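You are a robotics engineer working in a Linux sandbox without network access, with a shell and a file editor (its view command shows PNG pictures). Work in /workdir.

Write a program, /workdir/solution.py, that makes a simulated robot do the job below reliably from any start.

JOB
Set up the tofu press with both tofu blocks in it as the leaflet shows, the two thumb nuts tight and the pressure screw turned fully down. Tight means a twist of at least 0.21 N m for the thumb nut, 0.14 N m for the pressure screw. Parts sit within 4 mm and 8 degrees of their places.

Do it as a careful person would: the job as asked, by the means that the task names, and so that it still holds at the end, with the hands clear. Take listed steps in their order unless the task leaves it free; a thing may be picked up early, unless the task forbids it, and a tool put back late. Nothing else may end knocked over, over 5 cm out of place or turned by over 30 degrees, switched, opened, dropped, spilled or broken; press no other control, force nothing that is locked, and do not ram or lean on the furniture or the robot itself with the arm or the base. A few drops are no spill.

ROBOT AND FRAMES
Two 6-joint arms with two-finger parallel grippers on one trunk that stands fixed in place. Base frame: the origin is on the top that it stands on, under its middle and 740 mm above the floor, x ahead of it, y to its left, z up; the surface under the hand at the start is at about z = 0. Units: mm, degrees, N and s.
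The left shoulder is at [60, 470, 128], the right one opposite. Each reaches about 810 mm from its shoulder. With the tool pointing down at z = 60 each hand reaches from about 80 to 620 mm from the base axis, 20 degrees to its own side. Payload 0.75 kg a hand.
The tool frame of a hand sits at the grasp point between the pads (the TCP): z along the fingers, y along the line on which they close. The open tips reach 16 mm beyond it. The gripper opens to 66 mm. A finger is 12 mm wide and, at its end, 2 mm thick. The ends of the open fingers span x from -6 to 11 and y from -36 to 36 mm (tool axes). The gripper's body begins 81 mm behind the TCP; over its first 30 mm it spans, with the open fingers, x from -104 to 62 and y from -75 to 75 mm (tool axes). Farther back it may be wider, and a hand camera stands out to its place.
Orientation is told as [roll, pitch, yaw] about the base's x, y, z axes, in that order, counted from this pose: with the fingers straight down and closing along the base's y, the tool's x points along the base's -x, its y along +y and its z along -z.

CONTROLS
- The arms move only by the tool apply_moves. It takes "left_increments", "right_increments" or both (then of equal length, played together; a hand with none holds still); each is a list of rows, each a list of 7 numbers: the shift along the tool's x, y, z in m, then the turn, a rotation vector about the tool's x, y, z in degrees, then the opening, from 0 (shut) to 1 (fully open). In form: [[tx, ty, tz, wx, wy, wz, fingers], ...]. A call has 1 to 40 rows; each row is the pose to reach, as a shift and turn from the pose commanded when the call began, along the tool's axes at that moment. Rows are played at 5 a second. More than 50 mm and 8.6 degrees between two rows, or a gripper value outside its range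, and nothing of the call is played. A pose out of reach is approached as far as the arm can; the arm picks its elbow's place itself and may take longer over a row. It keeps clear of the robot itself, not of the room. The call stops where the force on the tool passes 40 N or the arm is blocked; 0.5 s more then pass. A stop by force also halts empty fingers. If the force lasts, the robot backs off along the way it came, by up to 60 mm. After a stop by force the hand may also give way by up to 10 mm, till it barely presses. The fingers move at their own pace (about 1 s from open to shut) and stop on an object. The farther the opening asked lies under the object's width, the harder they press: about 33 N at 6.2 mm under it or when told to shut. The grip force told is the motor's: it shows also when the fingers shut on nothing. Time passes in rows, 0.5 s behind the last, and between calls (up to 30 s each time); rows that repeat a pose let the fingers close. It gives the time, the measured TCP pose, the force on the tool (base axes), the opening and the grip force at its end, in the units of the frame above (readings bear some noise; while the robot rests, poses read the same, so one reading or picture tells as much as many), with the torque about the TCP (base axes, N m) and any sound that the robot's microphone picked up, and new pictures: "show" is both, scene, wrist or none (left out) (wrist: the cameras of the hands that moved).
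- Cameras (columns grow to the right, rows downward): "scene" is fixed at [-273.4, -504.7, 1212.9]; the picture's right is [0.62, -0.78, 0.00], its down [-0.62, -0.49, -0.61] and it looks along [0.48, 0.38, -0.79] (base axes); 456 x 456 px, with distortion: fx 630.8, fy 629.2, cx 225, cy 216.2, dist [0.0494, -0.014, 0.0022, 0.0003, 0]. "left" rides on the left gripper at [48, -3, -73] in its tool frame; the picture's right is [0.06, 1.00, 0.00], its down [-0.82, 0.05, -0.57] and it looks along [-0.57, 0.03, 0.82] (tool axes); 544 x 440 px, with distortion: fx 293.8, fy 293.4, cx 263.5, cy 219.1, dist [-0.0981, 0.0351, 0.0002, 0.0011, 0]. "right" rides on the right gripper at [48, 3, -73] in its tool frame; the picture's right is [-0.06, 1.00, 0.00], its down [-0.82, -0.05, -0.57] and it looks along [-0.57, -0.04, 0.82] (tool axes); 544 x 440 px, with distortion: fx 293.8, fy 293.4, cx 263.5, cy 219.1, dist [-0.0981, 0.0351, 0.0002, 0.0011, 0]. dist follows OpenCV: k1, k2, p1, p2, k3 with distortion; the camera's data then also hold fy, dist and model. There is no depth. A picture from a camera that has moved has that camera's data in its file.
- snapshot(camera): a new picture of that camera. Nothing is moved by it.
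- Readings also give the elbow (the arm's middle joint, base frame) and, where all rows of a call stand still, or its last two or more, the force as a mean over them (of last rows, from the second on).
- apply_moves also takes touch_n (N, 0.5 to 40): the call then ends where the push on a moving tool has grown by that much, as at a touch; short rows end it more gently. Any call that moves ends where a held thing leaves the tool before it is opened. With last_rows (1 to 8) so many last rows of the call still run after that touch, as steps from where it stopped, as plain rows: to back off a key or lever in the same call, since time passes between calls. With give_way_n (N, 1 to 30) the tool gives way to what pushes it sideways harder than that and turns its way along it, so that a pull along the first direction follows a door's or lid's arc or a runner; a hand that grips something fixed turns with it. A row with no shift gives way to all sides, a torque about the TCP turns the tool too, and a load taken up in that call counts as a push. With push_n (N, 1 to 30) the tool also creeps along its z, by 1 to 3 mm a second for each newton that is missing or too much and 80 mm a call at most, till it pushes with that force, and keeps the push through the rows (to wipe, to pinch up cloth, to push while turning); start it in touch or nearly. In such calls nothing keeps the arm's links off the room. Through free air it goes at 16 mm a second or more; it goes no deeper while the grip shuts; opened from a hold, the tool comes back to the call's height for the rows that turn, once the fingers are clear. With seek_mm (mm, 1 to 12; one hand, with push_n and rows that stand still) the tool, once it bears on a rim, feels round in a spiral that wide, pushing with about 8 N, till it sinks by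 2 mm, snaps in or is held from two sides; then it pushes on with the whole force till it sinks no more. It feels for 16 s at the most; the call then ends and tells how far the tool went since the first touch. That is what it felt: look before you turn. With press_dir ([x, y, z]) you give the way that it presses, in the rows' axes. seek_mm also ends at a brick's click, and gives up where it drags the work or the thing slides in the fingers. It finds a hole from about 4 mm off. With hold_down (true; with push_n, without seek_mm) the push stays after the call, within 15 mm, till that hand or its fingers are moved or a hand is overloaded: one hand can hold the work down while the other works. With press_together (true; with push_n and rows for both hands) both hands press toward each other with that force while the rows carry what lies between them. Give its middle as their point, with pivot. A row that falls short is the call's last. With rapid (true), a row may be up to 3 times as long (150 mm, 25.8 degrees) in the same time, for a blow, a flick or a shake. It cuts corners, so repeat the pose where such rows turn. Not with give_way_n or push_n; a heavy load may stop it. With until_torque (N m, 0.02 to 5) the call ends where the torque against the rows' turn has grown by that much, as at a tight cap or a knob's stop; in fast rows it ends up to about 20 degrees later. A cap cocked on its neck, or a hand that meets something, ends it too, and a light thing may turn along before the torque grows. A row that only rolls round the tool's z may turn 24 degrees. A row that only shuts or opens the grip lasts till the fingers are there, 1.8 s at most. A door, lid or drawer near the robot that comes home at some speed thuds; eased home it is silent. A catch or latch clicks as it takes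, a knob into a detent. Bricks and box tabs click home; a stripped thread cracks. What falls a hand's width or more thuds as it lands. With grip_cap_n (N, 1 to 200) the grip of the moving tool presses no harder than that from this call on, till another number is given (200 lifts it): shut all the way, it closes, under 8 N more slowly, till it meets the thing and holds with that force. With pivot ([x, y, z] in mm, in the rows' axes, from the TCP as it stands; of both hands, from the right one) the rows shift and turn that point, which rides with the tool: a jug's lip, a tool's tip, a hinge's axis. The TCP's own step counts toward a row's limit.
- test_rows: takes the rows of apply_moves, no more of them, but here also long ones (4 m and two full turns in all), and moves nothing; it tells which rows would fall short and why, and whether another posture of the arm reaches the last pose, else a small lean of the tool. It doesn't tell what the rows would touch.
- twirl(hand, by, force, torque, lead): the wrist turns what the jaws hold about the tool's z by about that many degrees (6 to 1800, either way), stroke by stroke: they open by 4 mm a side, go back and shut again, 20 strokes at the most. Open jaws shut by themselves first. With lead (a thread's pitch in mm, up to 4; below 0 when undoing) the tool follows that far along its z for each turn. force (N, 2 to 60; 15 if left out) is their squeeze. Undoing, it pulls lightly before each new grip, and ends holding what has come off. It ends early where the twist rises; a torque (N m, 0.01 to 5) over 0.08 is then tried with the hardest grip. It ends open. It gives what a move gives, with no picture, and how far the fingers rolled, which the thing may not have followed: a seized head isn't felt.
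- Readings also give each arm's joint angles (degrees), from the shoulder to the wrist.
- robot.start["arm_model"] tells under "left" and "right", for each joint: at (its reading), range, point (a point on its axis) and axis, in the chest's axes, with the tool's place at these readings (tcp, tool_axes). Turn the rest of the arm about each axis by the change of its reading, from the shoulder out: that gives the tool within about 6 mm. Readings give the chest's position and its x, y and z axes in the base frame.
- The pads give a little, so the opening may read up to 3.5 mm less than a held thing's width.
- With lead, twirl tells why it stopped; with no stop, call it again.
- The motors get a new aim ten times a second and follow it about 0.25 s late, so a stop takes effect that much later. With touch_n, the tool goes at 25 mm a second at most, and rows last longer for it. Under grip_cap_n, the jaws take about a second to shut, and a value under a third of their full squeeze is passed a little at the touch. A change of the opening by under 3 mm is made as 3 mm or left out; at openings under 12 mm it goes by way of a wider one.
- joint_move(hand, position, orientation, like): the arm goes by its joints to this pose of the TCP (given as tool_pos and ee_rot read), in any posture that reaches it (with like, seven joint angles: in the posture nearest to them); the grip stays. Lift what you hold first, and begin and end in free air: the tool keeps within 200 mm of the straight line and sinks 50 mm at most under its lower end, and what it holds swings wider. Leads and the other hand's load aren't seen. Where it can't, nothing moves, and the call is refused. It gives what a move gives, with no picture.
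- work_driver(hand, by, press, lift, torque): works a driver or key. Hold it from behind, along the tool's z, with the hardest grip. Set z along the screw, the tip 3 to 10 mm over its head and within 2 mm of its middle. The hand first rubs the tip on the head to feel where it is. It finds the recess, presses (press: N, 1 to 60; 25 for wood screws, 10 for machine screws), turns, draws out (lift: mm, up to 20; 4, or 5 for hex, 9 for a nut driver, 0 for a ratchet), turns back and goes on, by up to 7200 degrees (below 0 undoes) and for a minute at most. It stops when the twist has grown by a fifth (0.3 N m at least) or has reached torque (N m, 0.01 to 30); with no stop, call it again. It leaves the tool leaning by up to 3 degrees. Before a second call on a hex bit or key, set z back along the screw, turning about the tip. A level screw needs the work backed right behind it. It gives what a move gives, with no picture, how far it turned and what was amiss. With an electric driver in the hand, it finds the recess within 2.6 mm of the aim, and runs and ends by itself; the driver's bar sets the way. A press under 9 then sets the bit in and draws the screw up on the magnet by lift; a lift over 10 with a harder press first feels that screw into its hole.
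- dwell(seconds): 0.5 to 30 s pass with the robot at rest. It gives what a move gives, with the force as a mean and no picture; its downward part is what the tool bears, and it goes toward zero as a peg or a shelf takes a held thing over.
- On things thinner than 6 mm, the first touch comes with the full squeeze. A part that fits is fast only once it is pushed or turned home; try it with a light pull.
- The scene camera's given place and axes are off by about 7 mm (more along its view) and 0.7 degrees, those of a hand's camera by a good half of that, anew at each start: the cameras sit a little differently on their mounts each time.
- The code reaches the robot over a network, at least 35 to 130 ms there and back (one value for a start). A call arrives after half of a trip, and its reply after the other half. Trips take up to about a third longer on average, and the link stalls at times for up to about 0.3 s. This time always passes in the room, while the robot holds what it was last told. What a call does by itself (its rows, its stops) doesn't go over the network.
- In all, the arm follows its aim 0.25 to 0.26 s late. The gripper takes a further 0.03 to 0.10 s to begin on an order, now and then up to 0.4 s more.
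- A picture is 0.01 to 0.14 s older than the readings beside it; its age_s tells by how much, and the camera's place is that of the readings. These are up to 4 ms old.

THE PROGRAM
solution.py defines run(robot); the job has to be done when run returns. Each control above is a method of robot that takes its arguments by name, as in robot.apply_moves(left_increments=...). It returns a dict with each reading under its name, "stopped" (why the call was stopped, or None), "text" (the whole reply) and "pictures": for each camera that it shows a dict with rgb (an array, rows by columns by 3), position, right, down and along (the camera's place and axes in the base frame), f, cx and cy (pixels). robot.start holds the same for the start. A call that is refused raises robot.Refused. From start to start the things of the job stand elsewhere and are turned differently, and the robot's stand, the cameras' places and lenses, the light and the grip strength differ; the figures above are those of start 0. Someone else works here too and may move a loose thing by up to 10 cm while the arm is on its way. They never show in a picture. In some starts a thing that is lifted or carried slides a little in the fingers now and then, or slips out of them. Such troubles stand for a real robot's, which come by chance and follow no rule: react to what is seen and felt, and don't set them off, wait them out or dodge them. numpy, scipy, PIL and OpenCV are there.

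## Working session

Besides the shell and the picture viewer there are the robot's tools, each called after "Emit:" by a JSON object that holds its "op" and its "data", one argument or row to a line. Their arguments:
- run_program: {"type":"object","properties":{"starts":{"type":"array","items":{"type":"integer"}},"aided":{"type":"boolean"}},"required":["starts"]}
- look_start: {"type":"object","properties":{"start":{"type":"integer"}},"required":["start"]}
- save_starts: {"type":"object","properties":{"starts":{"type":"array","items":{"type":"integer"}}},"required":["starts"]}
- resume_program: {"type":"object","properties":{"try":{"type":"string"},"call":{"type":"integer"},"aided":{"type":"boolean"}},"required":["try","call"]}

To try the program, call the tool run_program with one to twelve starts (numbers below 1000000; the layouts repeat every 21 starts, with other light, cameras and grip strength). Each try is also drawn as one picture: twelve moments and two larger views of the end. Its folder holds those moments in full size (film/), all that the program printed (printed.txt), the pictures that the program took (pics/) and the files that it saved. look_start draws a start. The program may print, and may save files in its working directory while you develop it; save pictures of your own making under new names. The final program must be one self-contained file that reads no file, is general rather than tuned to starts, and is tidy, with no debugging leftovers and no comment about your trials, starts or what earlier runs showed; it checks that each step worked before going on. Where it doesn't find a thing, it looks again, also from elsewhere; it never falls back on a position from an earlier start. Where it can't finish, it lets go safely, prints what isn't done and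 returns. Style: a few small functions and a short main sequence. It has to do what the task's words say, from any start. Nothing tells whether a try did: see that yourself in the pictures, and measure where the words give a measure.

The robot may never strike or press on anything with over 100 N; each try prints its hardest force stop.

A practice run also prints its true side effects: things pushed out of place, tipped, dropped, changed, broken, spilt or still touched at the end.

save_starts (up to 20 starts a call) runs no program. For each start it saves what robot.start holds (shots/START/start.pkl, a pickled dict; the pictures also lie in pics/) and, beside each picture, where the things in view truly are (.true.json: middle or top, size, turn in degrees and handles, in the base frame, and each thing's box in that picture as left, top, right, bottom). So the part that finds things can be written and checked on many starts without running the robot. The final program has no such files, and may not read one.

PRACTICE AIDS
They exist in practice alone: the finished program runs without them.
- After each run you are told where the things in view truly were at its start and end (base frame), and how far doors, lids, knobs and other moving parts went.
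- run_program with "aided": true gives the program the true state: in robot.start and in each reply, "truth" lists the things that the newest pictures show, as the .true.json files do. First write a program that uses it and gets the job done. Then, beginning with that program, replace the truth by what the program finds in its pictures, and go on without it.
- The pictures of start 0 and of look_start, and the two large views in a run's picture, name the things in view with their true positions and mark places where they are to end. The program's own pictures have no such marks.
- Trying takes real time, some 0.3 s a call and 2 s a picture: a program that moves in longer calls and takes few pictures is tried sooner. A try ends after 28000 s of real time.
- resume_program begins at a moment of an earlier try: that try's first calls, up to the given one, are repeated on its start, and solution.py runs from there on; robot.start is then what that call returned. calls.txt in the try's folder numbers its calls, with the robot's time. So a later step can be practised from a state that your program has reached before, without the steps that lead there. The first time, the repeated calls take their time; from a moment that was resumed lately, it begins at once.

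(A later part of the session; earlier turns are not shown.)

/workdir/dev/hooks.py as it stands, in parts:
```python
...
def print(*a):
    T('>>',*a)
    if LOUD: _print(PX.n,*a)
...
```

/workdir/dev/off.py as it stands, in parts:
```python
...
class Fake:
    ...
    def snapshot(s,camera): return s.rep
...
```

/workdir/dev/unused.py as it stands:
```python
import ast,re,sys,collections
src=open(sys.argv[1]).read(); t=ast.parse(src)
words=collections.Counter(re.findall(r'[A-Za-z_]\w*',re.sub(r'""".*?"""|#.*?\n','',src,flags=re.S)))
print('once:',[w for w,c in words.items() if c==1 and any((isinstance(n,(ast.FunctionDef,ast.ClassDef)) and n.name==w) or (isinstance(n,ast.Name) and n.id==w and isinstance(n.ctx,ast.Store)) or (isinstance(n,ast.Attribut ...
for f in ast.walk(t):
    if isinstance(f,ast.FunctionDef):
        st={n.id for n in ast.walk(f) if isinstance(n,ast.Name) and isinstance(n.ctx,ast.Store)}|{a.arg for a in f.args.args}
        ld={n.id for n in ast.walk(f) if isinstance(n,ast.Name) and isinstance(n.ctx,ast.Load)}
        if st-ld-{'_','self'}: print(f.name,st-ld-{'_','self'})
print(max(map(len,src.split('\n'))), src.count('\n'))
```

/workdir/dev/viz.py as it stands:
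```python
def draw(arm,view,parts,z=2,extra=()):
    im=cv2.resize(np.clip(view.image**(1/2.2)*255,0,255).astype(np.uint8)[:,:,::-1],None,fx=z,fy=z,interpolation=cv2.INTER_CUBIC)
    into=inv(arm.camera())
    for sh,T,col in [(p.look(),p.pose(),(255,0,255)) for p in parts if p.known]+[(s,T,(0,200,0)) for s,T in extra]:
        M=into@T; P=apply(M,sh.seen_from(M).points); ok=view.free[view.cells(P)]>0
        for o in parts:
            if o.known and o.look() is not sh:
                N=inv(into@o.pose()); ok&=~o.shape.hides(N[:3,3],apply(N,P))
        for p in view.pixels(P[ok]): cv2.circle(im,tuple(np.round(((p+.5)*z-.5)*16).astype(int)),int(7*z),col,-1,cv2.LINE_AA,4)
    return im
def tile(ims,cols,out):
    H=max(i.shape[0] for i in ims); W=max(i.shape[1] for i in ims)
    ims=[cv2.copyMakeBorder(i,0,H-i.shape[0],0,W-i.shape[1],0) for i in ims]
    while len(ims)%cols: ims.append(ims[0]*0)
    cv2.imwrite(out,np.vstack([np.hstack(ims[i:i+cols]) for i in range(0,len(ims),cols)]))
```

```bash
cd /workdir; grep -n "def observe" -A60 src/b_vision.py | cut -d- -f2- | tail -42; grep -n "^def search" -A48 src/b_vision.py | cut -d- -f2-; grep -n "LYING\|^Rest\|^RESTS" -A1 src/*.py | head -30
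```

```text
        lit = match_as(part.look(), spread)
        shaded = match_as(part.look().in_shade(), spread) if lit.share < .75 else lit
        return (shaded if shaded.share > max(lit.share + .1, .65) else lit)._replace(plain=lit.rating)

    def near(pose):
        return part is arm.held or norm(between(expected, pose)[:3]) < 12 + 2 * np.sqrt(np.trace(spread[:3, :3]))

    expected, jacobian = belief.slopes(relative, belief.mean, index)
    spread = jacobian @ belief.spread @ jacobian.T + 1e-4 * np.eye(6)
    slack = 4 * jacobian[:, part.index] * part.slack ** 2 @ jacobian[:, part.index].T
    best = match(spread)
    if best.share < .9:
        moved = match(spread + slack)
        clear = moved.share > .6 and moved.rating > .54 and moved.points > 20 and near(moved.fit[0])
        if clear and moved.share + moved.rating > best.share + best.rating + .1 + 4 / moved.points:
            best = moved
            part.loosen(2)
    if best.share <= .5:
        return 0
    belief.update(relative, index, *best.fit)
    return best.plain


def search(arm, view, shape, rest, middle, allowed):
    """The best rating and pose of a shape that rests in this way around middle, where allowed."""
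    into, step = inv(arm.camera()), max(2.5, shape.radius / 9)
    grid = np.array(list(product(np.arange(-260, 260, step), repeat=2))) + middle
    near = into @ twists(np.c_[grid, np.zeros((len(grid), 4))]) @ rest.pose
    spots, halo = apply(near, shape.spots), near[:, None, :3, 3] + np.pad(ring(rest.halo), ((0, 0), (0, 1)))
    stands_out = not rest.halo or view.brightness(halo) > view.brightness(spots) + .4
    grid = grid[allowed(grid) & stands_out & (view.likeness(shape.colour, spots) > .17)]
    reach = int(step * view.focal[0] / norm(apply(into, np.r_[middle, 0])) * .6 + .5)
    seeds = []
    for turn in rest.turns:
        poses = np.tile(twist(rz=turn) @ rest.pose, (len(grid), 1, 1))
        poses[:, :2, 3] += grid
        poses = into @ poses
        poses = poses[view.likeness(shape.colour, apply(poses, shape.spots)) > .25]
        if len(poses):
            ratings = np.concatenate([view.rate(shape.seen_from(some[len(some) // 2]), some, min(reach, 8), 60)
                                      for some in np.array_split(poses, len(poses) // 1500 + 1)])
            seeds += [(ratings[k], poses[k]) for k in np.argsort(-ratings)[:200 // len(rest.turns)]]
286:def search(arm, view, shape, rest, middle, allowed):
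    """The best rating and pose of a shape that rests in this way around middle, where allowed."""
    into, step = inv(arm.camera()), max(2.5, shape.radius / 9)
    grid = np.array(list(product(np.arange(-260, 260, step), repeat=2))) + middle
    near = into @ twists(np.c_[grid, np.zeros((len(grid), 4))]) @ rest.pose
    spots, halo = apply(near, shape.spots), near[:, None, :3, 3] + np.pad(ring(rest.halo), ((0, 0), (0, 1)))
    stands_out = not rest.halo or view.brightness(halo) > view.brightness(spots) + .4
    grid = grid[allowed(grid) & stands_out & (view.likeness(shape.colour, spots) > .17)]
    reach = int(step * view.focal[0] / norm(apply(into, np.r_[middle, 0])) * .6 + .5)
    seeds = []
    for turn in rest.turns:
        poses = np.tile(twist(rz=turn) @ rest.pose, (len(grid), 1, 1))
        poses[:, :2, 3] += grid
        poses = into @ poses
        poses = poses[view.likeness(shape.colour, apply(poses, shape.spots)) > .25]
        if len(poses):
            ratings = np.concatenate([view.rate(shape.seen_from(some[len(some) // 2]), some, min(reach, 8), 60)
                                      for some in np.array_split(poses, len(poses) // 1500 + 1)])
            seeds += [(ratings[k], poses[k]) for k in np.argsort(-ratings)[:200 // len(rest.turns)]]
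    picks = []
    for _, pose in sorted(seeds, key=lambda seed: -seed[0]):
        if all(norm(between(pose, other)) > 4 * step for other in picks) and len(picks) < 8:
            picks.append(pose)
    spread = np.diag(np.square(rest.slack)) * (step / 5) ** 2
    finds = [Find(rating, inv(into) @ pose, rest)
             for rating, pose in (view.polish(shape, pose, spread) for pose in picks)]
    return max((find for find in finds if allowed(find.pose[None, :2, 3])[0]),
               key=lambda find: find.rating, default=Find(0, np.eye(4), rest))
src/a_geometry.py:207:LYING = (4, 4, 1.5, .3, .3, 5)
src/a_geometry.py:208:Rest = namedtuple('Rest', 'pose turns slack halo credit', defaults=[range(0, 180, 6), LYING, 0, 0])
src/a_geometry.py:209:RESTS = {
src/a_geometry.py-210-    BASE: [Rest(twist(), slack=(4, 4, .2, .1, .1, 4))],
--
src/b_vision.py:213:    def put(self, anchor, sigmas=None, carrier=None, slack=LYING):
src/b_vision.py-214-        """Takes anchor as the pose on the carrier; slack is how it may shift there by mishap."""
```

```bash
cd /workdir; cat src/[a-e]_*.py > solution.py; python3 dev/unused.py solution.py; cp solution.py dev/final_v4.py; wc solution.py; diff dev/final_v3.py solution.py
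```

```text
once: ['run']
119 1527
 1527  8882 71557 solution.py
1401c1401
< def fetch(bench, arm, part, place, hold=None):
---
> def seek(bench, arm, part, place):
1407,1408c1407,1418
<     if arm.held is not part:
<         take(arm, part, hold or GRIPS[part.shape])
---
> 
> 
> def fetch(bench, arm, part, place, hold=None):
>     if arm.held is part:
>         return
>     seek(bench, arm, part, place)
>     if part.shape is TOFU and part.pose()[2, 3] < 15:  # from afar, its long side can be taken for its short one
>         part.lose()
>         arm.grip = FULL
>         look_closely(arm, part, part.lost_at[:2, 3], 0, .66)
>         seek(bench, arm, part, place)
>     take(arm, part, hold or GRIPS[part.shape])
```

Emit:
{"op": "run_program", "data": {
  "starts": [5001,5002,5003,5004,5005,5006,5007,5008,5009,5010,5011,5012]
}}

```text
start 5001: the program ran to its end; ended at 1235 s after 852 calls; force stops 0; side effects: none; picture: runs/076_start5001/film.png
truly, at the start (base frame, mm): tofu press base middle [328.0, 19.0, 71.0], turned 115.0 degrees; drip pan middle [268.0, 310.0, 14.0], turned 89.0 degrees; tofu mold middle [374.0, 310.0, 35.0], turned -90.0 degrees; tofu block middle [469.0, 355.0, 24.0], turned -90.0 degrees; tofu block middle [438.0, 216.0, 24.0], turned -90.0 degrees; pressing plate middle [258.0, -286.0, 19.0], turned -93.0 degrees; cross bar middle [327.0, -290.0, 12.0], turned -93.0 degrees; nylon washer middle [429.0, -225.0, 15.0], turned -93.0 degrees; nylon washer middle [426.0, -285.0, 15.0], turned -93.0 degrees; thumb nut middle [497.0, -213.0, 12.0], turned 131.0 degrees; thumb nut middle [483.0, -382.0, 12.0], turned -6.0 degrees; pressure screw middle [517.0, -275.0, 20.0], turned -176.0 degrees; beige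 prep tray middle [360.0, -291.0, 15.0], turned -93.0 degrees; blue prep tray middle [366.0, 300.0, 6.0], turned -90.0 degrees; tofu press leaflet middle [648.0, -23.0, 133.0], turned -90.0 degrees
truly, at the end (base frame, mm): tofu press base middle [236.0, -26.0, 71.0], turned 171.0 degrees; drip pan middle [236.0, -26.0, 32.0], turned 170.0 degrees; tofu mold middle [237.0, -26.0, 57.0], turned -9.0 degrees; tofu block middle [211.0, -21.0, 54.0], turned -9.0 degrees; tofu block middle [262.0, -29.0, 54.0], turned 170.0 degrees; pressing plate middle [237.0, -25.0, 89.0], turned -9.0 degrees; cross bar middle [237.0, -26.0, 120.0], turned 171.0 degrees; napkin middle [322.0, 514.0, 17.0], its own corners [[263.0, 577.0, 1.0], [244.0, 437.0, 1.0], [401.0, 448.0, 1.0], [384.0, 594.0, 1.0]], 25% lying open; blue prep tray middle [366.0, 300.0, 6.0], turned -90.0 degrees; beige prep tray middle [361.0, -291.0, 15.0], turned -93.0 degrees; bamboo peg middle [247.0, 775.0, 52.0], turned -90.0 degrees; bamboo peg middle [203.0, 775.0, 52.0], turned -90.0 degrees; bamboo peg middle [159.0, 775.0, 52.0], turned -90.0 degrees; bamboo peg middle [115.0, 775.0, 52.0], turned -90.0 degrees; chopstick cup middle [336.0, 798.0, 50.0], turned -90.0 degrees; bamboo peg middle [247.0, 820.0, 52.0], turned -90.0 degrees
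The thumb nut is down and has borne 0.38 N m.
The thumb nut is down and has borne 0.34 N m.
The pressure screw is down and has borne 0.49 N m.
The tofu press is set up.

start 5002: the program ran to its end; ended at 1239 s after 891 calls; force stops 0; side effects: none; picture: runs/076_start5002/film.png
truly, at the start (base frame, mm): tofu press base middle [324.0, 9.0, 71.0], turned -61.0 degrees; drip pan middle [221.0, 310.0, 14.0], turned -90.0 degrees; tofu mold middle [324.0, 310.0, 35.0], turned -90.0 degrees; tofu block middle [419.0, 355.0, 24.0], turned -90.0 degrees; tofu block middle [418.0, 226.0, 24.0], turned -29.0 degrees; pressing plate middle [213.0, -300.0, 19.0], turned -90.0 degrees; cross bar middle [283.0, -300.0, 12.0], turned -90.0 degrees; nylon washer middle [381.0, -230.0, 15.0], turned -90.0 degrees; nylon washer middle [381.0, -290.0, 15.0], turned -90.0 degrees; thumb nut middle [341.0, -397.0, 12.0], turned 34.0 degrees; thumb nut middle [433.0, -253.0, 12.0], turned -44.0 degrees; pressure screw middle [437.0, -358.0, 24.0], turned 73.0 degrees; tofu press leaflet middle [587.0, 45.0, 133.0], turned -90.0 degrees; beige prep tray middle [316.0, -300.0, 15.0], turned -90.0 degrees; blue prep tray middle [316.0, 300.0, 6.0], turned -90.0 degrees
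truly, at the end (base frame, mm): tofu press base middle [232.0, -27.0, 71.0], turned -8.0 degrees; drip pan middle [232.0, -26.0, 32.0], turned -8.0 degrees; tofu mold middle [232.0, -26.0, 57.0], turned -8.0 degrees; tofu block middle [259.0, -29.0, 54.0], turned 172.0 degrees; tofu block middle [207.0, -22.0, 54.0], turned -8.0 degrees; pressing plate middle [232.0, -26.0, 89.0], turned -8.0 degrees; cross bar middle [232.0, -27.0, 120.0], turned 172.0 degrees; thumb nut middle [323.0, -40.0, 140.0], turned 101.0 degrees; thumb nut middle [141.0, -14.0, 140.0], turned 26.0 degrees; pressure screw middle [232.0, -27.0, 133.0], turned -176.0 degrees; napkin middle [272.0, 514.0, 17.0], its own corners [[213.0, 577.0, 1.0], [194.0, 437.0, 1.0], [351.0, 448.0, 1.0], [334.0, 594.0, 1.0]], 25% lying open; blue prep tray middle [316.0, 300.0, 6.0], turned -90.0 degrees; beige prep tray middle [316.0, -300.0, 15.0], turned -90.0 degrees; bamboo peg middle [197.0, 775.0, 52.0], turned -90.0 degrees; chopstick cup middle [286.0, 798.0, 50.0], turned -90.0 degrees
pressing plate: the pressing plate is no longer there
The thumb nut is down and has borne 0.35 N m.
The thumb nut is down and has borne 0.34 N m.
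pressure screw: the right arm was stopped: out of reach
The pressure screw is down and has borne 0.54 N m.
The tofu press is set up.

start 5003: the program ran to its end; ended at 1200 s after 871 calls; force stops 0; side effects: none; picture: runs/076_start5003/film.png
truly, at the start (base frame, mm): tofu press base middle [340.0, 13.0, 71.0], turned 3.0 degrees; drip pan middle [271.0, 360.0, 14.0], turned -90.0 degrees; tofu mold middle [374.0, 360.0, 35.0], turned -90.0 degrees; tofu block middle [476.0, 360.0, 24.0], turned 60.0 degrees; tofu block middle [478.0, 277.0, 24.0], turned -178.0 degrees; pressing plate middle [257.0, -237.0, 19.0], turned -94.0 degrees; cross bar middle [326.0, -242.0, 12.0], turned -94.0 degrees; nylon washer middle [429.0, -180.0, 15.0], turned -94.0 degrees; nylon washer middle [425.0, -239.0, 15.0], turned -94.0 degrees; thumb nut middle [485.0, -326.0, 12.0], turned 56.0 degrees; thumb nut middle [478.0, -243.0, 12.0], turned -94.0 degrees; pressure screw middle [264.0, -133.0, 24.0], turned 29.0 degrees; beige prep tray middle [359.0, -245.0, 15.0], turned -94.0 degrees; tofu press leaflet middle [649.0, 54.0, 133.0], turned -89.0 degrees; blue prep tray middle [366.0, 350.0, 6.0], turned -90.0 degrees
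truly, at the end (base frame, mm): tofu press base middle [235.0, -22.0, 71.0], turned -4.0 degrees; drip pan middle [235.0, -23.0, 32.0], turned -4.0 degrees; tofu mold middle [234.0, -23.0, 57.0], turned -4.0 degrees; tofu block middle [259.0, -25.0, 54.0], turned -4.0 degrees; tofu block middle [208.0, -22.0, 54.0], turned -4.0 degrees; pressing plate middle [234.0, -23.0, 89.0], turned -4.0 degrees; cross bar middle [234.0, -22.0, 120.0], turned 176.0 degrees; nylon washer middle [327.0, -28.0, 130.0], turned -15.0 degrees; nylon washer middle [144.0, -16.0, 130.0], turned -44.0 degrees; thumb nut middle [143.0, -16.0, 140.0], turned 147.0 degrees; thumb nut middle [327.0, -28.0, 140.0], turned -137.0 degrees; pressure screw middle [234.0, -22.0, 133.0], turned 171.0 degrees; blue prep tray middle [366.0, 350.0, 6.0], turned -90.0 degrees; napkin middle [322.0, 564.0, 17.0], its own corners [[263.0, 627.0, 1.0], [244.0, 487.0, 1.0], [401.0, 498.0, 1.0], [384.0, 644.0, 1.0]], 25% lying open; beige prep tray middle [359.0, -245.0, 15.0], turned -94.0 degrees
The thumb nut is down and has borne 0.34 N m.
The thumb nut is down and has borne 0.35 N m.
The pressure screw is down and has borne 0.55 N m.
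The tofu press is set up.

start 5004: the program ran to its end; ended at 1189 s after 848 calls; force stops 0; side effects: none; picture: runs/076_start5004/film.png
truly, at the start (base frame, mm): tofu press base middle [330.0, -4.0, 71.0], turned -20.0 degrees; drip pan middle [271.0, 360.0, 14.0], turned -90.0 degrees; tofu mold middle [374.0, 360.0, 35.0], turned -90.0 degrees; tofu block middle [455.0, 370.0, 24.0], turned 9.0 degrees; tofu block middle [476.0, 277.0, 24.0], turned -105.0 degrees; pressing plate middle [258.0, -254.0, 19.0], turned -87.0 degrees; cross bar middle [328.0, -251.0, 12.0], turned -87.0 degrees; nylon washer middle [423.0, -177.0, 15.0], turned -87.0 degrees; nylon washer middle [425.0, -237.0, 15.0], turned -87.0 degrees; thumb nut middle [475.0, -175.0, 12.0], turned -87.0 degrees; thumb nut middle [469.0, -254.0, 12.0], turned 92.0 degrees; pressure screw middle [563.0, -227.0, 14.0], turned 137.0 degrees; beige prep tray middle [361.0, -250.0, 15.0], turned -87.0 degrees; blue prep tray middle [366.0, 350.0, 6.0], turned -90.0 degrees; tofu press leaflet middle [636.0, 63.0, 133.0], turned -90.0 degrees
truly, at the end (base frame, mm): tofu press base middle [240.0, -20.0, 71.0], turned -9.0 degrees; drip pan middle [240.0, -21.0, 32.0], turned -9.0 degrees; tofu mold middle [239.0, -21.0, 57.0], turned -9.0 degrees; tofu block middle [265.0, -26.0, 54.0], turned -9.0 degrees; tofu block middle [214.0, -16.0, 54.0], turned -9.0 degrees; pressing plate middle [239.0, -21.0, 89.0], turned -9.0 degrees; cross bar middle [240.0, -19.0, 120.0], turned 171.0 degrees; thumb nut middle [149.0, -5.0, 140.0], turned -179.0 degrees; thumb nut middle [331.0, -35.0, 140.0], turned 44.0 degrees; pressure screw middle [240.0, -19.0,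 133.0], turned 125.0 degrees; blue prep tray middle [366.0, 350.0, 6.0], turned -90.0 degrees; napkin middle [322.0, 564.0, 17.0], its own corners [[263.0, 627.0, 1.0], [244.0, 487.0, 1.0], [401.0, 498.0, 1.0], [384.0, 644.0, 1.0]], 25% lying open; beige prep tray middle [361.0, -250.0, 15.0], turned -87.0 degrees
The thumb nut is down and has borne 0.41 N m.
The thumb nut is down and has borne 0.39 N m.
The pressure screw is down and has borne 0.61 N m.
The tofu press is set up.

start 5005: the program ran to its end; ended at 1312 s after 942 calls; force stops 0; side effects: none; picture: runs/076_start5005/film.png
truly, at the start (base frame, mm): tofu press base middle [382.0, 43.0, 71.0], turned -174.0 degrees; drip pan middle [247.0, 294.0, 14.0], turned -94.0 degrees; tofu mold middle [349.0, 287.0, 35.0], turned -94.0 degrees; tofu block middle [432.0, 325.0, 24.0], turned -103.0 degrees; tofu block middle [441.0, 237.0, 24.0], turned -94.0 degrees; pressing plate middle [256.0, -310.0, 19.0], turned -91.0 degrees; cross bar middle [326.0, -311.0, 12.0], turned -91.0 degrees; nylon washer middle [425.0, -243.0, 15.0], turned -91.0 degrees; nylon washer middle [424.0, -303.0, 15.0], turned -91.0 degrees; thumb nut middle [494.0, -380.0, 12.0], turned 142.0 degrees; thumb nut middle [280.0, -209.0, 12.0], turned -1.0 degrees; pressure screw middle [379.0, -248.0, 24.0], turned -3.0 degrees; blue prep tray middle [341.0, 278.0, 6.0], turned -94.0 degrees; tofu press leaflet middle [633.0, 134.0, 133.0], turned -93.0 degrees; beige prep tray middle [359.0, -312.0, 15.0], turned -91.0 degrees
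truly, at the end (base frame, mm): tofu press base middle [248.0, -32.0, 71.0], turned 174.0 degrees; drip pan middle [247.0, -32.0, 32.0], turned -6.0 degrees; tofu mold middle [248.0, -31.0, 57.0], turned -6.0 degrees; tofu block middle [275.0, -32.0, 54.0], turned 174.0 degrees; tofu block middle [223.0, -28.0, 54.0], turned -6.0 degrees; pressing plate middle [248.0, -31.0, 89.0], turned -6.0 degrees; cross bar middle [248.0, -31.0, 120.0], turned 174.0 degrees; nylon washer middle [157.0, -21.0, 130.0], turned -25.0 degrees; nylon washer middle [339.0, -42.0, 130.0], turned -17.0 degrees; thumb nut middle [156.0, -21.0, 140.0], turned -152.0 degrees; thumb nut middle [339.0, -42.0, 140.0], turned 55.0 degrees; pressure screw middle [248.0, -31.0, 133.0], turned -140.0 degrees; napkin middle [322.0, 514.0, 17.0], its own corners [[263.0, 577.0, 1.0], [244.0, 437.0, 1.0], [401.0, 448.0, 1.0], [384.0, 594.0, 1.0]], 25% lying open; beige prep tray middle [359.0, -312.0, 15.0], turned -91.0 degrees; blue prep tray middle [341.0, 278.0, 6.0], turned -94.0 degrees
first tofu block: the tofu block is not seen in the fingers
pressing plate: the right arm was stopped: stopped in row 6 (right hand): the held thing left the tool; the commanded pose is now the measured one
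pressing plate: the right arm was stopped: stopped in row 5 (right hand): the held thing left the tool; the commanded pose is now the measured one
The thumb nut is down and has borne 0.36 N m.
The thumb nut is down and has borne 0.35 N m.
The pressure screw is down and has borne 0.65 N m.
The tofu press is set up.

start 5006: the program ran to its end; ended at 1228 s after 845 calls; force stops 0; side effects: none; picture: runs/076_start5006/film.png
truly, at the start (base frame, mm): tofu press base middle [341.0, 9.0, 71.0], turned -36.0 degrees; drip pan middle [246.0, 295.0, 14.0], turned -87.0 degrees; tofu mold middle [348.0, 300.0, 35.0], turned -87.0 degrees; tofu block middle [441.0, 349.0, 24.0], turned -87.0 degrees; tofu block middle [445.0, 260.0, 24.0], turned -87.0 degrees; pressing plate middle [264.0, -259.0, 19.0], turned -120.0 degrees; cross bar middle [357.0, -308.0, 12.0], turned 85.0 degrees; nylon washer middle [424.0, -236.0, 15.0], turned -96.0 degrees; nylon washer middle [417.0, -296.0, 15.0], turned -96.0 degrees; thumb nut middle [476.0, -242.0, 12.0], turned -96.0 degrees; thumb nut middle [463.0, -398.0, 12.0], turned 111.0 degrees; pressure screw middle [262.0, -381.0, 24.0], turned -106.0 degrees; beige prep tray middle [352.0, -299.0, 15.0], turned -96.0 degrees; blue prep tray middle [341.0, 290.0, 6.0], turned -87.0 degrees; tofu press leaflet middle [644.0, -20.0, 133.0], turned -90.0 degrees
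truly, at the end (base frame, mm): tofu press base middle [236.0, -25.0, 71.0], turned -2.0 degrees; drip pan middle [236.0, -25.0, 32.0], turned -2.0 degrees; tofu mold middle [236.0, -24.0, 57.0], turned -2.0 degrees; tofu block middle [210.0, -23.0, 54.0], turned -2.0 degrees; tofu block middle [261.0, -24.0, 54.0], turned 178.0 degrees; pressing plate middle [236.0, -25.0, 89.0], turned -2.0 degrees; cross bar middle [237.0, -24.0, 120.0], turned -2.0 degrees; nylon washer middle [329.0, -28.0, 130.0], turned -9.0 degrees; thumb nut middle [328.0, -28.0, 140.0], turned -120.0 degrees; thumb nut middle [144.0, -22.0, 140.0], turned -164.0 degrees; pressure screw middle [237.0, -24.0, 133.0], turned -72.0 degrees; napkin middle [322.0, 514.0, 17.0], its own corners [[263.0, 577.0, 1.0], [244.0, 437.0, 1.0], [401.0, 448.0, 1.0], [384.0, 594.0, 1.0]], 25% lying open; blue prep tray middle [341.0, 290.0, 6.0], turned -87.0 degrees; beige prep tray middle [352.0, -299.0, 15.0], turned -96.0 degrees; bamboo peg middle [247.0, 775.0, 52.0], turned -90.0 degrees; bamboo peg middle [203.0, 775.0, 52.0], turned -90.0 degrees
The thumb nut is down and has borne 0.34 N m.
The thumb nut is down and has borne 0.35 N m.
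The pressure screw is down and has borne 0.86 N m.
The tofu press is set up.

start 5007: the program ran to its end; ended at 1297 s after 876 calls; force stops 0; side effects: none; picture: runs/076_start5007/film.png
truly, at the start (base frame, mm): tofu press base middle [309.0, -8.0, 71.0], turned -119.0 degrees; drip pan middle [245.0, 270.0, 14.0], turned -89.0 degrees; tofu mold middle [348.0, 271.0, 35.0], turned -89.0 degrees; tofu block middle [442.0, 336.0, 24.0], turned 55.0 degrees; tofu block middle [401.0, 173.0, 24.0], turned -88.0 degrees; pressing plate middle [261.0, -335.0, 19.0], turned -88.0 degrees; cross bar middle [331.0, -332.0, 12.0], turned -88.0 degrees; nylon washer middle [426.0, -259.0, 15.0], turned -88.0 degrees; nylon washer middle [428.0, -319.0, 15.0], turned -88.0 degrees; thumb nut middle [479.0, -257.0, 12.0], turned -88.0 degrees; thumb nut middle [488.0, -366.0, 12.0], turned 164.0 degrees; pressure screw middle [268.0, -249.0, 18.0], turned -70.0 degrees; blue prep tray middle [340.0, 261.0, 6.0], turned -89.0 degrees; beige prep tray middle [364.0, -331.0, 15.0], turned -88.0 degrees; tofu press leaflet middle [642.0, -1.0, 133.0], turned -91.0 degrees
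truly, at the end (base frame, mm): tofu press base middle [236.0, -20.0, 71.0], turned 172.0 degrees; drip pan middle [236.0, -21.0, 32.0], turned -8.0 degrees; tofu mold middle [236.0, -21.0, 57.0], turned -8.0 degrees; tofu block middle [261.0, -24.0, 54.0], turned -8.0 degrees; tofu block middle [210.0, -18.0, 54.0], turned -8.0 degrees; pressing plate middle [236.0, -21.0, 89.0], turned -8.0 degrees; cross bar middle [236.0, -20.0, 120.0], turned 172.0 degrees; nylon washer middle [327.0, -33.0, 130.0], turned -7.0 degrees; thumb nut middle [327.0, -33.0, 140.0], turned -179.0 degrees; thumb nut middle [145.0, -7.0, 140.0], turned -133.0 degrees; pressure screw middle [236.0, -20.0, 133.0], turned 169.0 degrees; napkin middle [322.0, 514.0, 17.0], its own corners [[263.0, 577.0, 1.0], [244.0, 437.0, 1.0], [401.0, 448.0, 1.0], [384.0, 594.0, 1.0]], 25% lying open; beige prep tray middle [364.0, -331.0, 15.0], turned -88.0 degrees; blue prep tray middle [340.0, 261.0, 6.0], turned -89.0 degrees; bamboo peg middle [247.0, 775.0, 52.0], turned -90.0 degrees; bamboo peg middle [203.0, 775.0, 52.0], turned -90.0 degrees
first tofu block: the tofu block is no longer there
The thumb nut is down and has borne 0.34 N m.
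The thumb nut is down and has borne 0.37 N m.
The pressure screw is down and has borne 0.57 N m.
The tofu press is set up.

start 5008: the program ran to its end; ended at 1202 s after 842 calls; force stops 0; side effects: none; picture: runs/076_start5008/film.png
truly, at the start (base frame, mm): tofu press base middle [323.0, 48.0, 71.0], turned 174.0 degrees; drip pan middle [253.0, 296.0, 14.0], turned -91.0 degrees; tofu mold middle [356.0, 295.0, 35.0], turned -91.0 degrees; tofu block middle [451.0, 339.0, 24.0], turned -91.0 degrees; tofu block middle [437.0, 260.0, 24.0], turned -6.0 degrees; pressing plate middle [256.0, -295.0, 19.0], turned -93.0 degrees; cross bar middle [326.0, -298.0, 12.0], turned -93.0 degrees; nylon washer middle [427.0, -233.0, 15.0], turned -93.0 degrees; nylon washer middle [424.0, -293.0, 15.0], turned -93.0 degrees; thumb nut middle [476.0, -289.0, 12.0], turned -9.0 degrees; thumb nut middle [378.0, -309.0, 12.0], turned 117.0 degrees; pressure screw middle [425.0, -422.0, 30.0], turned 109.0 degrees; beige prep tray middle [359.0, -300.0, 15.0], turned -93.0 degrees; blue prep tray middle [348.0, 285.0, 6.0], turned -91.0 degrees; tofu press leaflet middle [640.0, 23.0, 133.0], turned -88.0 degrees
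truly, at the end (base frame, mm): tofu press base middle [254.0, -30.0, 71.0], turned 173.0 degrees; drip pan middle [254.0, -31.0, 32.0], turned -7.0 degrees; tofu mold middle [254.0, -31.0, 57.0], turned -7.0 degrees; tofu block middle [229.0, -28.0, 54.0], turned -8.0 degrees; tofu block middle [281.0, -34.0, 54.0], turned 172.0 degrees; pressing plate middle [254.0, -32.0, 89.0], turned -7.0 degrees; cross bar middle [253.0, -31.0, 120.0], turned 173.0 degrees; nylon washer middle [163.0, -18.0, 130.0], turned -48.0 degrees; nylon washer middle [345.0, -43.0, 130.0], turned -11.0 degrees; thumb nut middle [162.0, -18.0, 140.0], turned -34.0 degrees; thumb nut middle [345.0, -42.0, 140.0], turned -157.0 degrees; pressure screw middle [253.0, -31.0, 133.0], turned -121.0 degrees; napkin middle [322.0, 514.0, 17.0], its own corners [[263.0, 577.0, 1.0], [244.0, 437.0, 1.0], [401.0, 448.0, 1.0], [384.0, 594.0, 1.0]], 25% lying open; blue prep tray middle [348.0, 285.0, 6.0], turned -91.0 degrees; beige prep tray middle [359.0, -300.0, 15.0], turned -93.0 degrees; bamboo peg middle [247.0, 775.0, 52.0], turned -90.0 degrees
The thumb nut is down and has borne 0.40 N m.
The thumb nut is down and has borne 0.36 N m.
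The pressure screw is down and has borne 0.72 N m.
The tofu press is set up.

start 5009: the program ran to its end; ended at 1317 s after 851 calls; force stops 0; side effects: none; picture: runs/076_start5009/film.png
truly, at the start (base frame, mm): tofu press base middle [341.0, -15.0, 71.0], turned -40.0 degrees; drip pan middle [261.0, 309.0, 14.0], turned -94.0 degrees; tofu mold middle [364.0, 302.0, 35.0], turned -94.0 degrees; tofu block middle [481.0, 349.0, 24.0], turned 179.0 degrees; tofu block middle [455.0, 250.0, 24.0], turned -94.0 degrees; pressing plate middle [263.0, -300.0, 19.0], turned -90.0 degrees; cross bar middle [343.0, -293.0, 12.0], turned -88.0 degrees; nylon washer middle [431.0, -230.0, 15.0], turned -90.0 degrees; nylon washer middle [431.0, -290.0, 15.0], turned -90.0 degrees; thumb nut middle [230.0, -392.0, 12.0], turned -138.0 degrees; thumb nut middle [494.0, -400.0, 12.0], turned -51.0 degrees; pressure screw middle [404.0, -358.0, 33.0], turned -124.0 degrees; beige prep tray middle [366.0, -300.0, 15.0], turned -90.0 degrees; blue prep tray middle [355.0, 292.0, 6.0], turned -94.0 degrees; tofu press leaflet middle [643.0, -32.0, 133.0], turned -89.0 degrees
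truly, at the end (base frame, mm): tofu press base middle [233.0, -23.0, 71.0], turned -6.0 degrees; drip pan middle [233.0, -23.0, 32.0], turned -6.0 degrees; tofu mold middle [232.0, -23.0, 57.0], turned -6.0 degrees; tofu block middle [258.0, -26.0, 54.0], turned 174.0 degrees; tofu block middle [206.0, -19.0, 54.0], turned -6.0 degrees; pressing plate middle [232.0, -23.0, 89.0], turned -6.0 degrees; cross bar middle [233.0, -23.0, 120.0], turned 174.0 degrees; thumb nut middle [141.0, -14.0, 140.0], turned -87.0 degrees; thumb nut middle [324.0, -33.0, 140.0], turned 18.0 degrees; pressure screw middle [233.0, -23.0, 133.0], turned -40.0 degrees; napkin middle [322.0, 514.0, 17.0], its own corners [[263.0, 577.0, 1.0], [244.0, 437.0, 1.0], [401.0, 448.0, 1.0], [384.0, 594.0, 1.0]], 25% lying open; blue prep tray middle [355.0, 292.0, 6.0], turned -94.0 degrees; beige prep tray middle [366.0, -300.0, 15.0], turned -90.0 degrees; bamboo peg middle [247.0, 775.0, 52.0], turned -90.0 degrees; bamboo peg middle [203.0, 775.0, 52.0], turned -90.0 degrees; chopstick cup middle [336.0, 798.0, 50.0], turned -90.0 degrees
The thumb nut is down and has borne 0.36 N m.
The thumb nut is down and has borne 0.36 N m.
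The pressure screw is down and has borne 0.76 N m.
The tofu press is set up.

start 5010: the program ran to its end; ended at 1276 s after 904 calls; force stops 0; side effects: none; picture: runs/076_start5010/film.png
truly, at the start (base frame, mm): tofu press base middle [315.0, 94.0, 71.0], turned -58.0 degrees; drip pan middle [261.0, 399.0, 14.0], turned -89.0 degrees; tofu mold middle [364.0, 402.0, 35.0], turned -89.0 degrees; tofu block middle [471.0, 412.0, 24.0], turned -53.0 degrees; tofu block middle [395.0, 306.0, 24.0], turned -87.0 degrees; pressing plate middle [259.0, -215.0, 19.0], turned -89.0 degrees; cross bar middle [329.0, -214.0, 12.0], turned -89.0 degrees; nylon washer middle [426.0, -143.0, 15.0], turned -89.0 degrees; nylon washer middle [427.0, -203.0, 15.0], turned -89.0 degrees; thumb nut middle [482.0, -166.0, 12.0], turned -27.0 degrees; thumb nut middle [484.0, -241.0, 12.0], turned -36.0 degrees; pressure screw middle [483.0, -94.0, 24.0], turned 172.0 degrees; beige prep tray middle [362.0, -213.0, 15.0], turned -89.0 degrees; blue prep tray middle [356.0, 391.0, 6.0], turned -89.0 degrees; tofu press leaflet middle [641.0, 139.0, 133.0], turned -90.0 degrees
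truly, at the end (base frame, mm): tofu press base middle [230.0, -23.0, 71.0], turned -6.0 degrees; drip pan middle [230.0, -24.0, 32.0], turned -6.0 degrees; tofu mold middle [231.0, -22.0, 57.0], turned -6.0 degrees; tofu block middle [257.0, -24.0, 54.0], turned 174.0 degrees; tofu block middle [206.0, -19.0, 54.0], turned -6.0 degrees; pressing plate middle [231.0, -22.0, 89.0], turned -6.0 degrees; cross bar middle [230.0, -23.0, 120.0], turned 174.0 degrees; nylon washer middle [322.0, -33.0, 130.0], turned -12.0 degrees; nylon washer middle [139.0, -13.0, 130.0], turned -25.0 degrees; thumb nut middle [322.0, -33.0, 140.0], turned -64.0 degrees; thumb nut middle [139.0, -13.0, 140.0], turned -156.0 degrees; pressure screw middle [230.0, -23.0, 133.0], turned -68.0 degrees; blue prep tray middle [356.0, 391.0, 6.0], turned -89.0 degrees; napkin middle [322.0, 614.0, 17.0], its own corners [[263.0, 677.0, 1.0], [244.0, 537.0, 1.0], [401.0, 548.0, 1.0], [384.0, 694.0, 1.0]], 25% lying open; beige prep tray middle [362.0, -220.0, 15.0], turned -89.0 degrees
drip pan: the drip pan is no longer there
The thumb nut is down and has borne 0.36 N m.
The thumb nut is down and has borne 0.35 N m.
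The pressure screw is down and has borne 0.91 N m.
The tofu press is set up.

start 5011: the program ran to its end; ended at 1193 s after 851 calls; force stops 0; side effects: none; picture: runs/076_start5011/film.png
truly, at the start (base frame, mm): tofu press base middle [251.0, -7.0, 71.0], turned 46.0 degrees; drip pan middle [200.0, 284.0, 14.0], turned -91.0 degrees; tofu mold middle [303.0, 283.0, 35.0], turned -91.0 degrees; tofu block middle [398.0, 326.0, 24.0], turned -91.0 degrees; tofu block middle [408.0, 247.0, 24.0], turned 50.0 degrees; pressing plate middle [213.0, -300.0, 19.0], turned -90.0 degrees; cross bar middle [283.0, -300.0, 12.0], turned -90.0 degrees; nylon washer middle [381.0, -230.0, 15.0], turned -90.0 degrees; nylon washer middle [381.0, -290.0, 15.0], turned -90.0 degrees; thumb nut middle [430.0, -211.0, 12.0], turned 94.0 degrees; thumb nut middle [433.0, -383.0, 12.0], turned 66.0 degrees; pressure screw middle [113.0, -168.0, 20.0], turned 159.0 degrees; beige prep tray middle [316.0, -300.0, 15.0], turned -90.0 degrees; blue prep tray middle [295.0, 273.0, 6.0], turned -91.0 degrees; tofu press leaflet middle [586.0, 0.0, 133.0], turned -90.0 degrees
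truly, at the end (base frame, mm): tofu press base middle [231.0, -27.0, 71.0], turned -3.0 degrees; drip pan middle [231.0, -28.0, 32.0], turned -4.0 degrees; tofu mold middle [231.0, -27.0, 57.0], turned -3.0 degrees; tofu block middle [206.0, -26.0, 54.0], turned -4.0 degrees; tofu block middle [257.0, -28.0, 54.0], turned -4.0 degrees; pressing plate middle [232.0, -26.0, 89.0], turned -3.0 degrees; cross bar middle [231.0, -27.0, 120.0], turned 177.0 degrees; thumb nut middle [323.0, -33.0, 140.0], turned 107.0 degrees; thumb nut middle [139.0, -22.0, 140.0], turned 147.0 degrees; pressure screw middle [231.0, -27.0, 133.0], turned 139.0 degrees; napkin middle [272.0, 514.0, 17.0], its own corners [[213.0, 577.0, 1.0], [194.0, 437.0, 1.0], [351.0, 448.0, 1.0], [334.0, 594.0, 1.0]], 25% lying open; beige prep tray middle [316.0, -300.0, 15.0], turned -90.0 degrees; blue prep tray middle [295.0, 273.0, 6.0], turned -91.0 degrees; bamboo peg middle [197.0, 775.0, 52.0], turned -90.0 degrees; bamboo peg middle [153.0, 775.0, 52.0], turned -90.0 degrees; chopstick cup middle [286.0, 798.0, 50.0], turned -90.0 degrees
The thumb nut is down and has borne 0.35 N m.
The thumb nut is down and has borne 0.36 N m.
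The pressure screw is down and has borne 0.76 N m.
The tofu press is set up.

start 5012: the program ran to its end; ended at 1154 s after 832 calls; force stops 0; side effects: none; picture: runs/076_start5012/film.png
truly, at the start (base frame, mm): tofu press base middle [311.0, 70.0, 71.0], turned 7.0 degrees; drip pan middle [263.0, 312.0, 14.0], turned -92.0 degrees; tofu mold middle [366.0, 308.0, 35.0], turned -92.0 degrees; tofu block middle [462.0, 350.0, 24.0], turned -92.0 degrees; tofu block middle [466.0, 226.0, 24.0], turned 82.0 degrees; pressing plate middle [255.0, -336.0, 19.0], turned -104.0 degrees; cross bar middle [325.0, -300.0, 12.0], turned -87.0 degrees; nylon washer middle [419.0, -225.0, 15.0], turned -87.0 degrees; nylon washer middle [422.0, -285.0, 15.0], turned -87.0 degrees; thumb nut middle [375.0, -302.0, 12.0], turned 105.0 degrees; thumb nut middle [475.0, -282.0, 12.0], turned -87.0 degrees; pressure screw middle [271.0, -232.0, 18.0], turned -49.0 degrees; beige prep tray middle [357.0, -298.0, 15.0], turned -87.0 degrees; blue prep tray middle [357.0, 299.0, 6.0], turned -92.0 degrees; tofu press leaflet middle [640.0, -7.0, 133.0], turned -91.0 degrees; napkin middle [322.0, 514.0, 17.0], its own corners [[263.0, 577.0, 1.0], [244.0, 437.0, 1.0], [401.0, 448.0, 1.0], [384.0, 594.0, 1.0]], 25% lying open
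truly, at the end (base frame, mm): tofu press base middle [232.0, -28.0, 71.0], turned -3.0 degrees; drip pan middle [232.0, -29.0, 32.0], turned -3.0 degrees; tofu mold middle [232.0, -27.0, 57.0], turned -4.0 degrees; tofu block middle [206.0, -25.0, 54.0], turned -4.0 degrees; tofu block middle [257.0, -28.0, 54.0], turned -4.0 degrees; pressing plate middle [232.0, -27.0, 89.0], turned -4.0 degrees; cross bar middle [232.0, -29.0, 120.0], turned 177.0 degrees; thumb nut middle [324.0, -34.0, 140.0], turned 162.0 degrees; thumb nut middle [140.0, -23.0, 140.0], turned 32.0 degrees; pressure screw middle [232.0, -29.0, 133.0], turned -26.0 degrees; napkin middle [322.0, 514.0, 17.0], its own corners [[263.0, 577.0, 1.0], [244.0, 437.0, 1.0], [401.0, 448.0, 1.0], [384.0, 594.0, 1.0]], 25% lying open; blue prep tray middle [357.0, 299.0, 6.0], turned -92.0 degrees; beige prep tray middle [357.0, -298.0, 15.0], turned -87.0 degrees; bamboo peg middle [247.0, 775.0, 52.0], turned -90.0 degrees; bamboo peg middle [203.0, 775.0, 52.0], turned -90.0 degrees; chopstick cup middle [336.0, 798.0, 50.0], turned -90.0 degrees
The thumb nut is down and has borne 0.38 N m.
The thumb nut is down and has borne 0.36 N m.
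The pressure screw is down and has borne 0.69 N m.
The tofu press is set up.
```

View /workdir/runs/076_start5001/film.png

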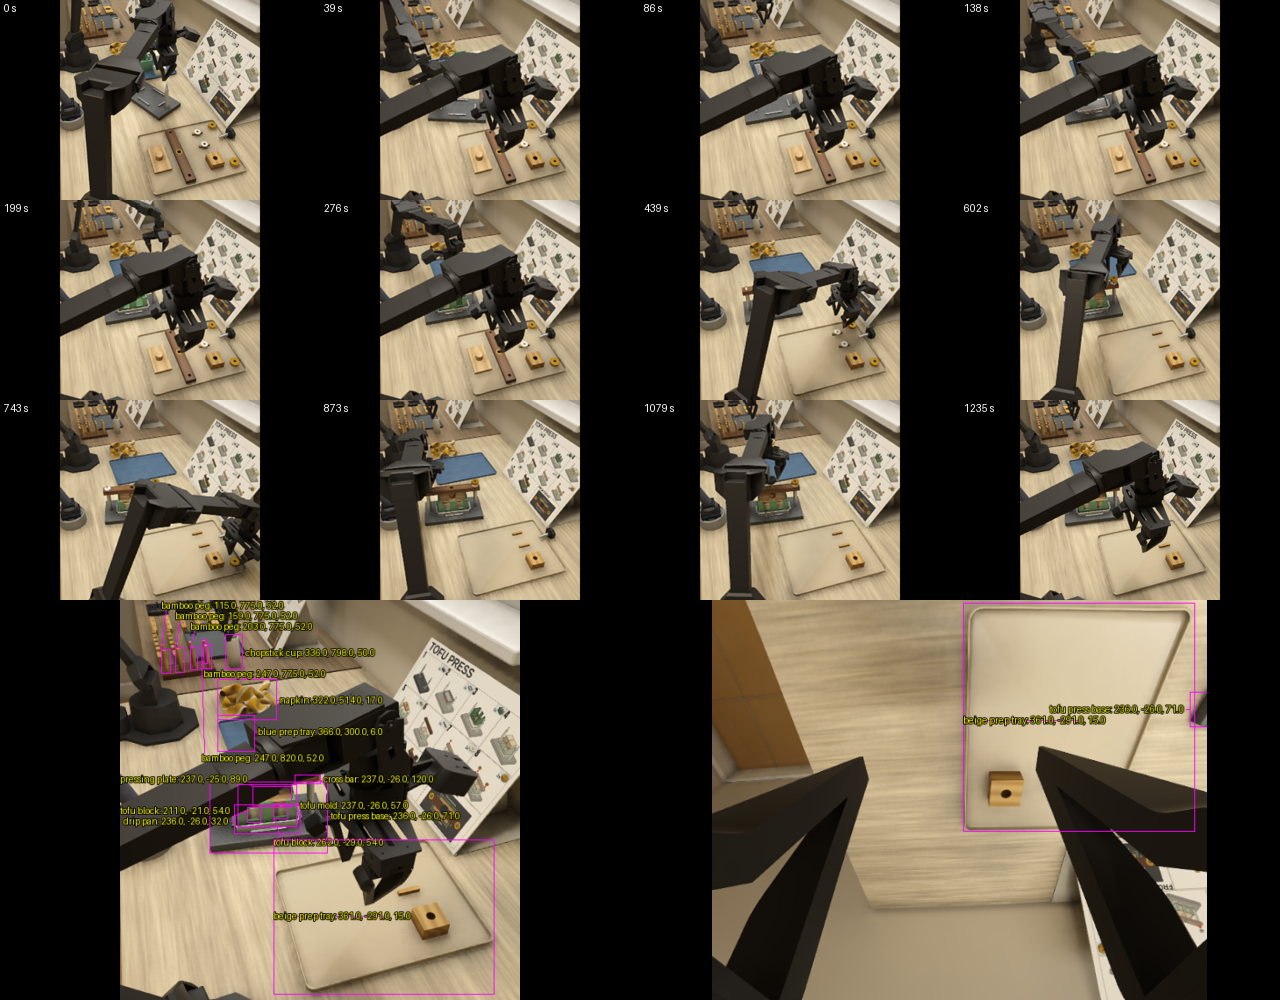

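```bash
cd /workdir; ls runs/076_start5001 runs/076_start5001/film; ls runs/076_start5001/pics | tail -6; cat runs/076_start5001/printed.txt; tail -8 runs/076_start5001/calls.txt | cut -c1-200
```

```text
runs/076_start5001:
calls.txt
film
film.png
pics
printed.txt
solution.py

runs/076_start5001/film:
00_0s.png
01_39s.png
02_86s.png
03_138s.png
04_199s.png
05_276s.png
06_439s.png
07_602s.png
08_743s.png
09_873s.png
10_1079s.png
11_1235s.png
866_right.json
866_right.png
878_right.json
878_right.png
891_right.json
891_right.png
The thumb nut is down and has borne 0.38 N m.
The thumb nut is down and has borne 0.34 N m.
The pressure screw is down and has borne 0.49 N m.
The tofu press is set up.
845 1220.5 s apply_moves
846 1221.4 s apply_moves
847 1222.6 s apply_moves
848 1224.0 s apply_moves
849 1225.0 s apply_moves
850 1226.0 s apply_moves
851 1227.2 s apply_moves
852 1234.7 s apply_moves
```

```bash
cd /workdir; python3 - <<'E'
import glob,cv2,numpy as np,re
f=sorted(glob.glob('runs/076_start5001/pics/*_right.png'),key=lambda s:int(re.findall(r'(\d+)_right',s)[0]))
print([x.split('/')[-1] for x in f[-22:]])
pick=[f[i] for i in (-22,-16,-11,-8,-3,-1)]
im=[cv2.imread(p) for p in pick]
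cv2.imwrite('/tmp/m5001.png',np.vstack([np.hstack(im[:3]),np.hstack(im[3:])]))
E
```

```text
['706_right.png', '721_right.png', '723_right.png', '727_right.png', '729_right.png', '740_right.png', '755_right.png', '757_right.png', '761_right.png', '763_right.png', '773_right.png', '777_right.png', '783_right.png', '793_right.png', '801_right.png', '814_right.png', '826_right.png', '839_right.png', '852_right.png', '866_right.png', '878_right.png', '891_right.png']
```

View /tmp/m5001.png

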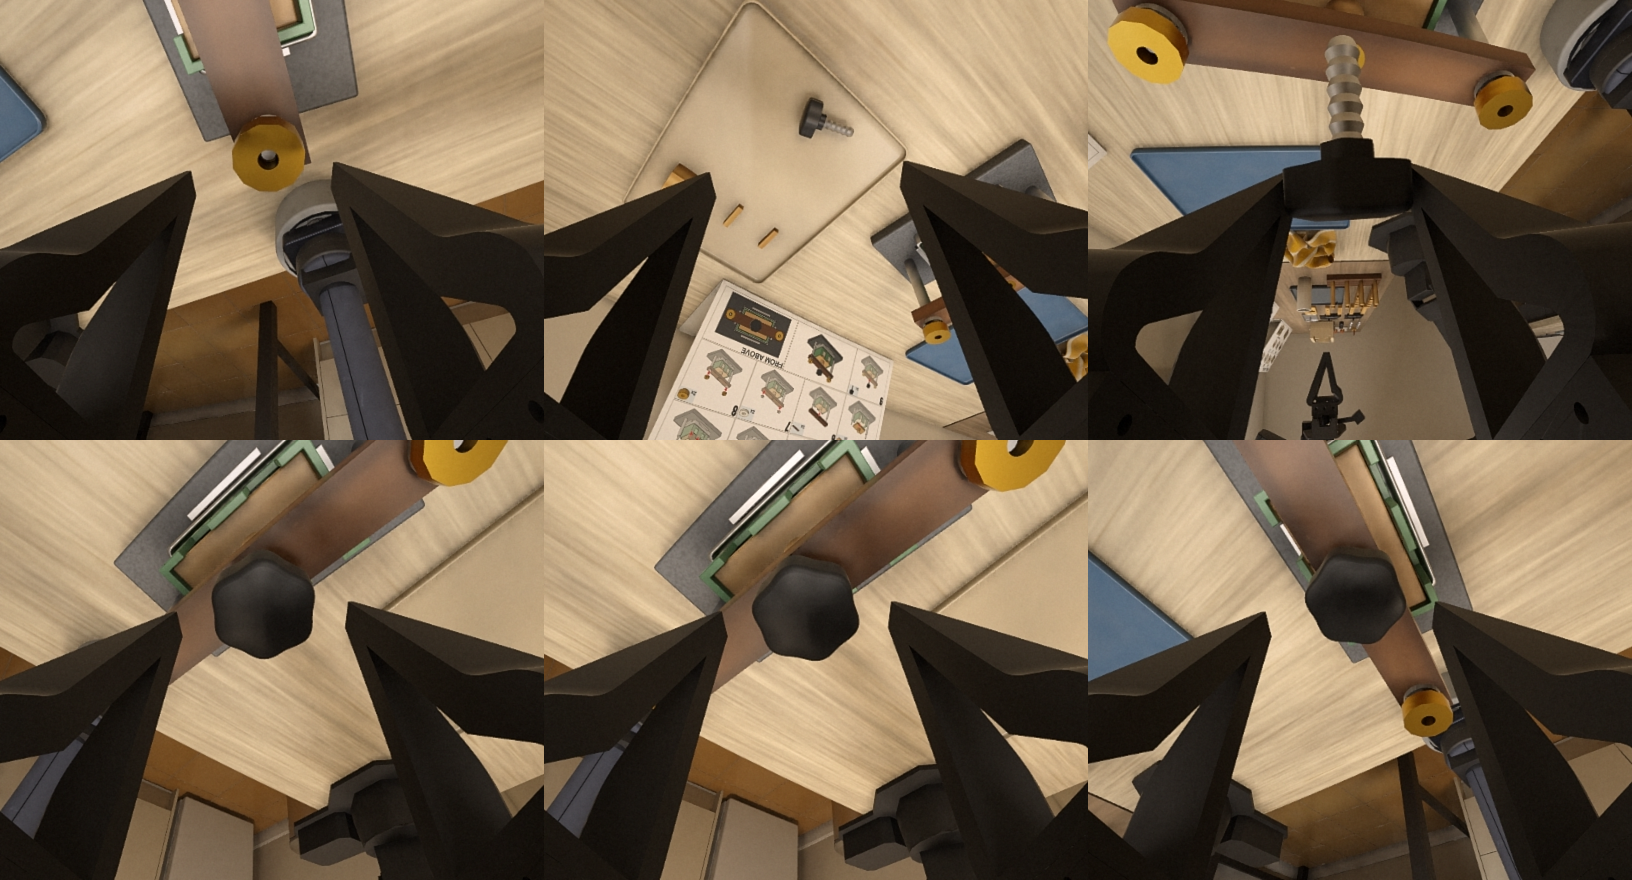

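```bash
cd /workdir; cat > solution.py <<'E'
def run(robot):
    robot.joint_move(hand='right', position=[190, -60, 300], orientation=[0, 0, 0])
    for thing in robot.snapshot(camera='right').get('truth', []):
        if any(word in thing['name'] for word in ('nut', 'screw', 'washer')):
            print({k: v for k, v in thing.items() if k != 'box'})
E
```

```text
(no output)
```

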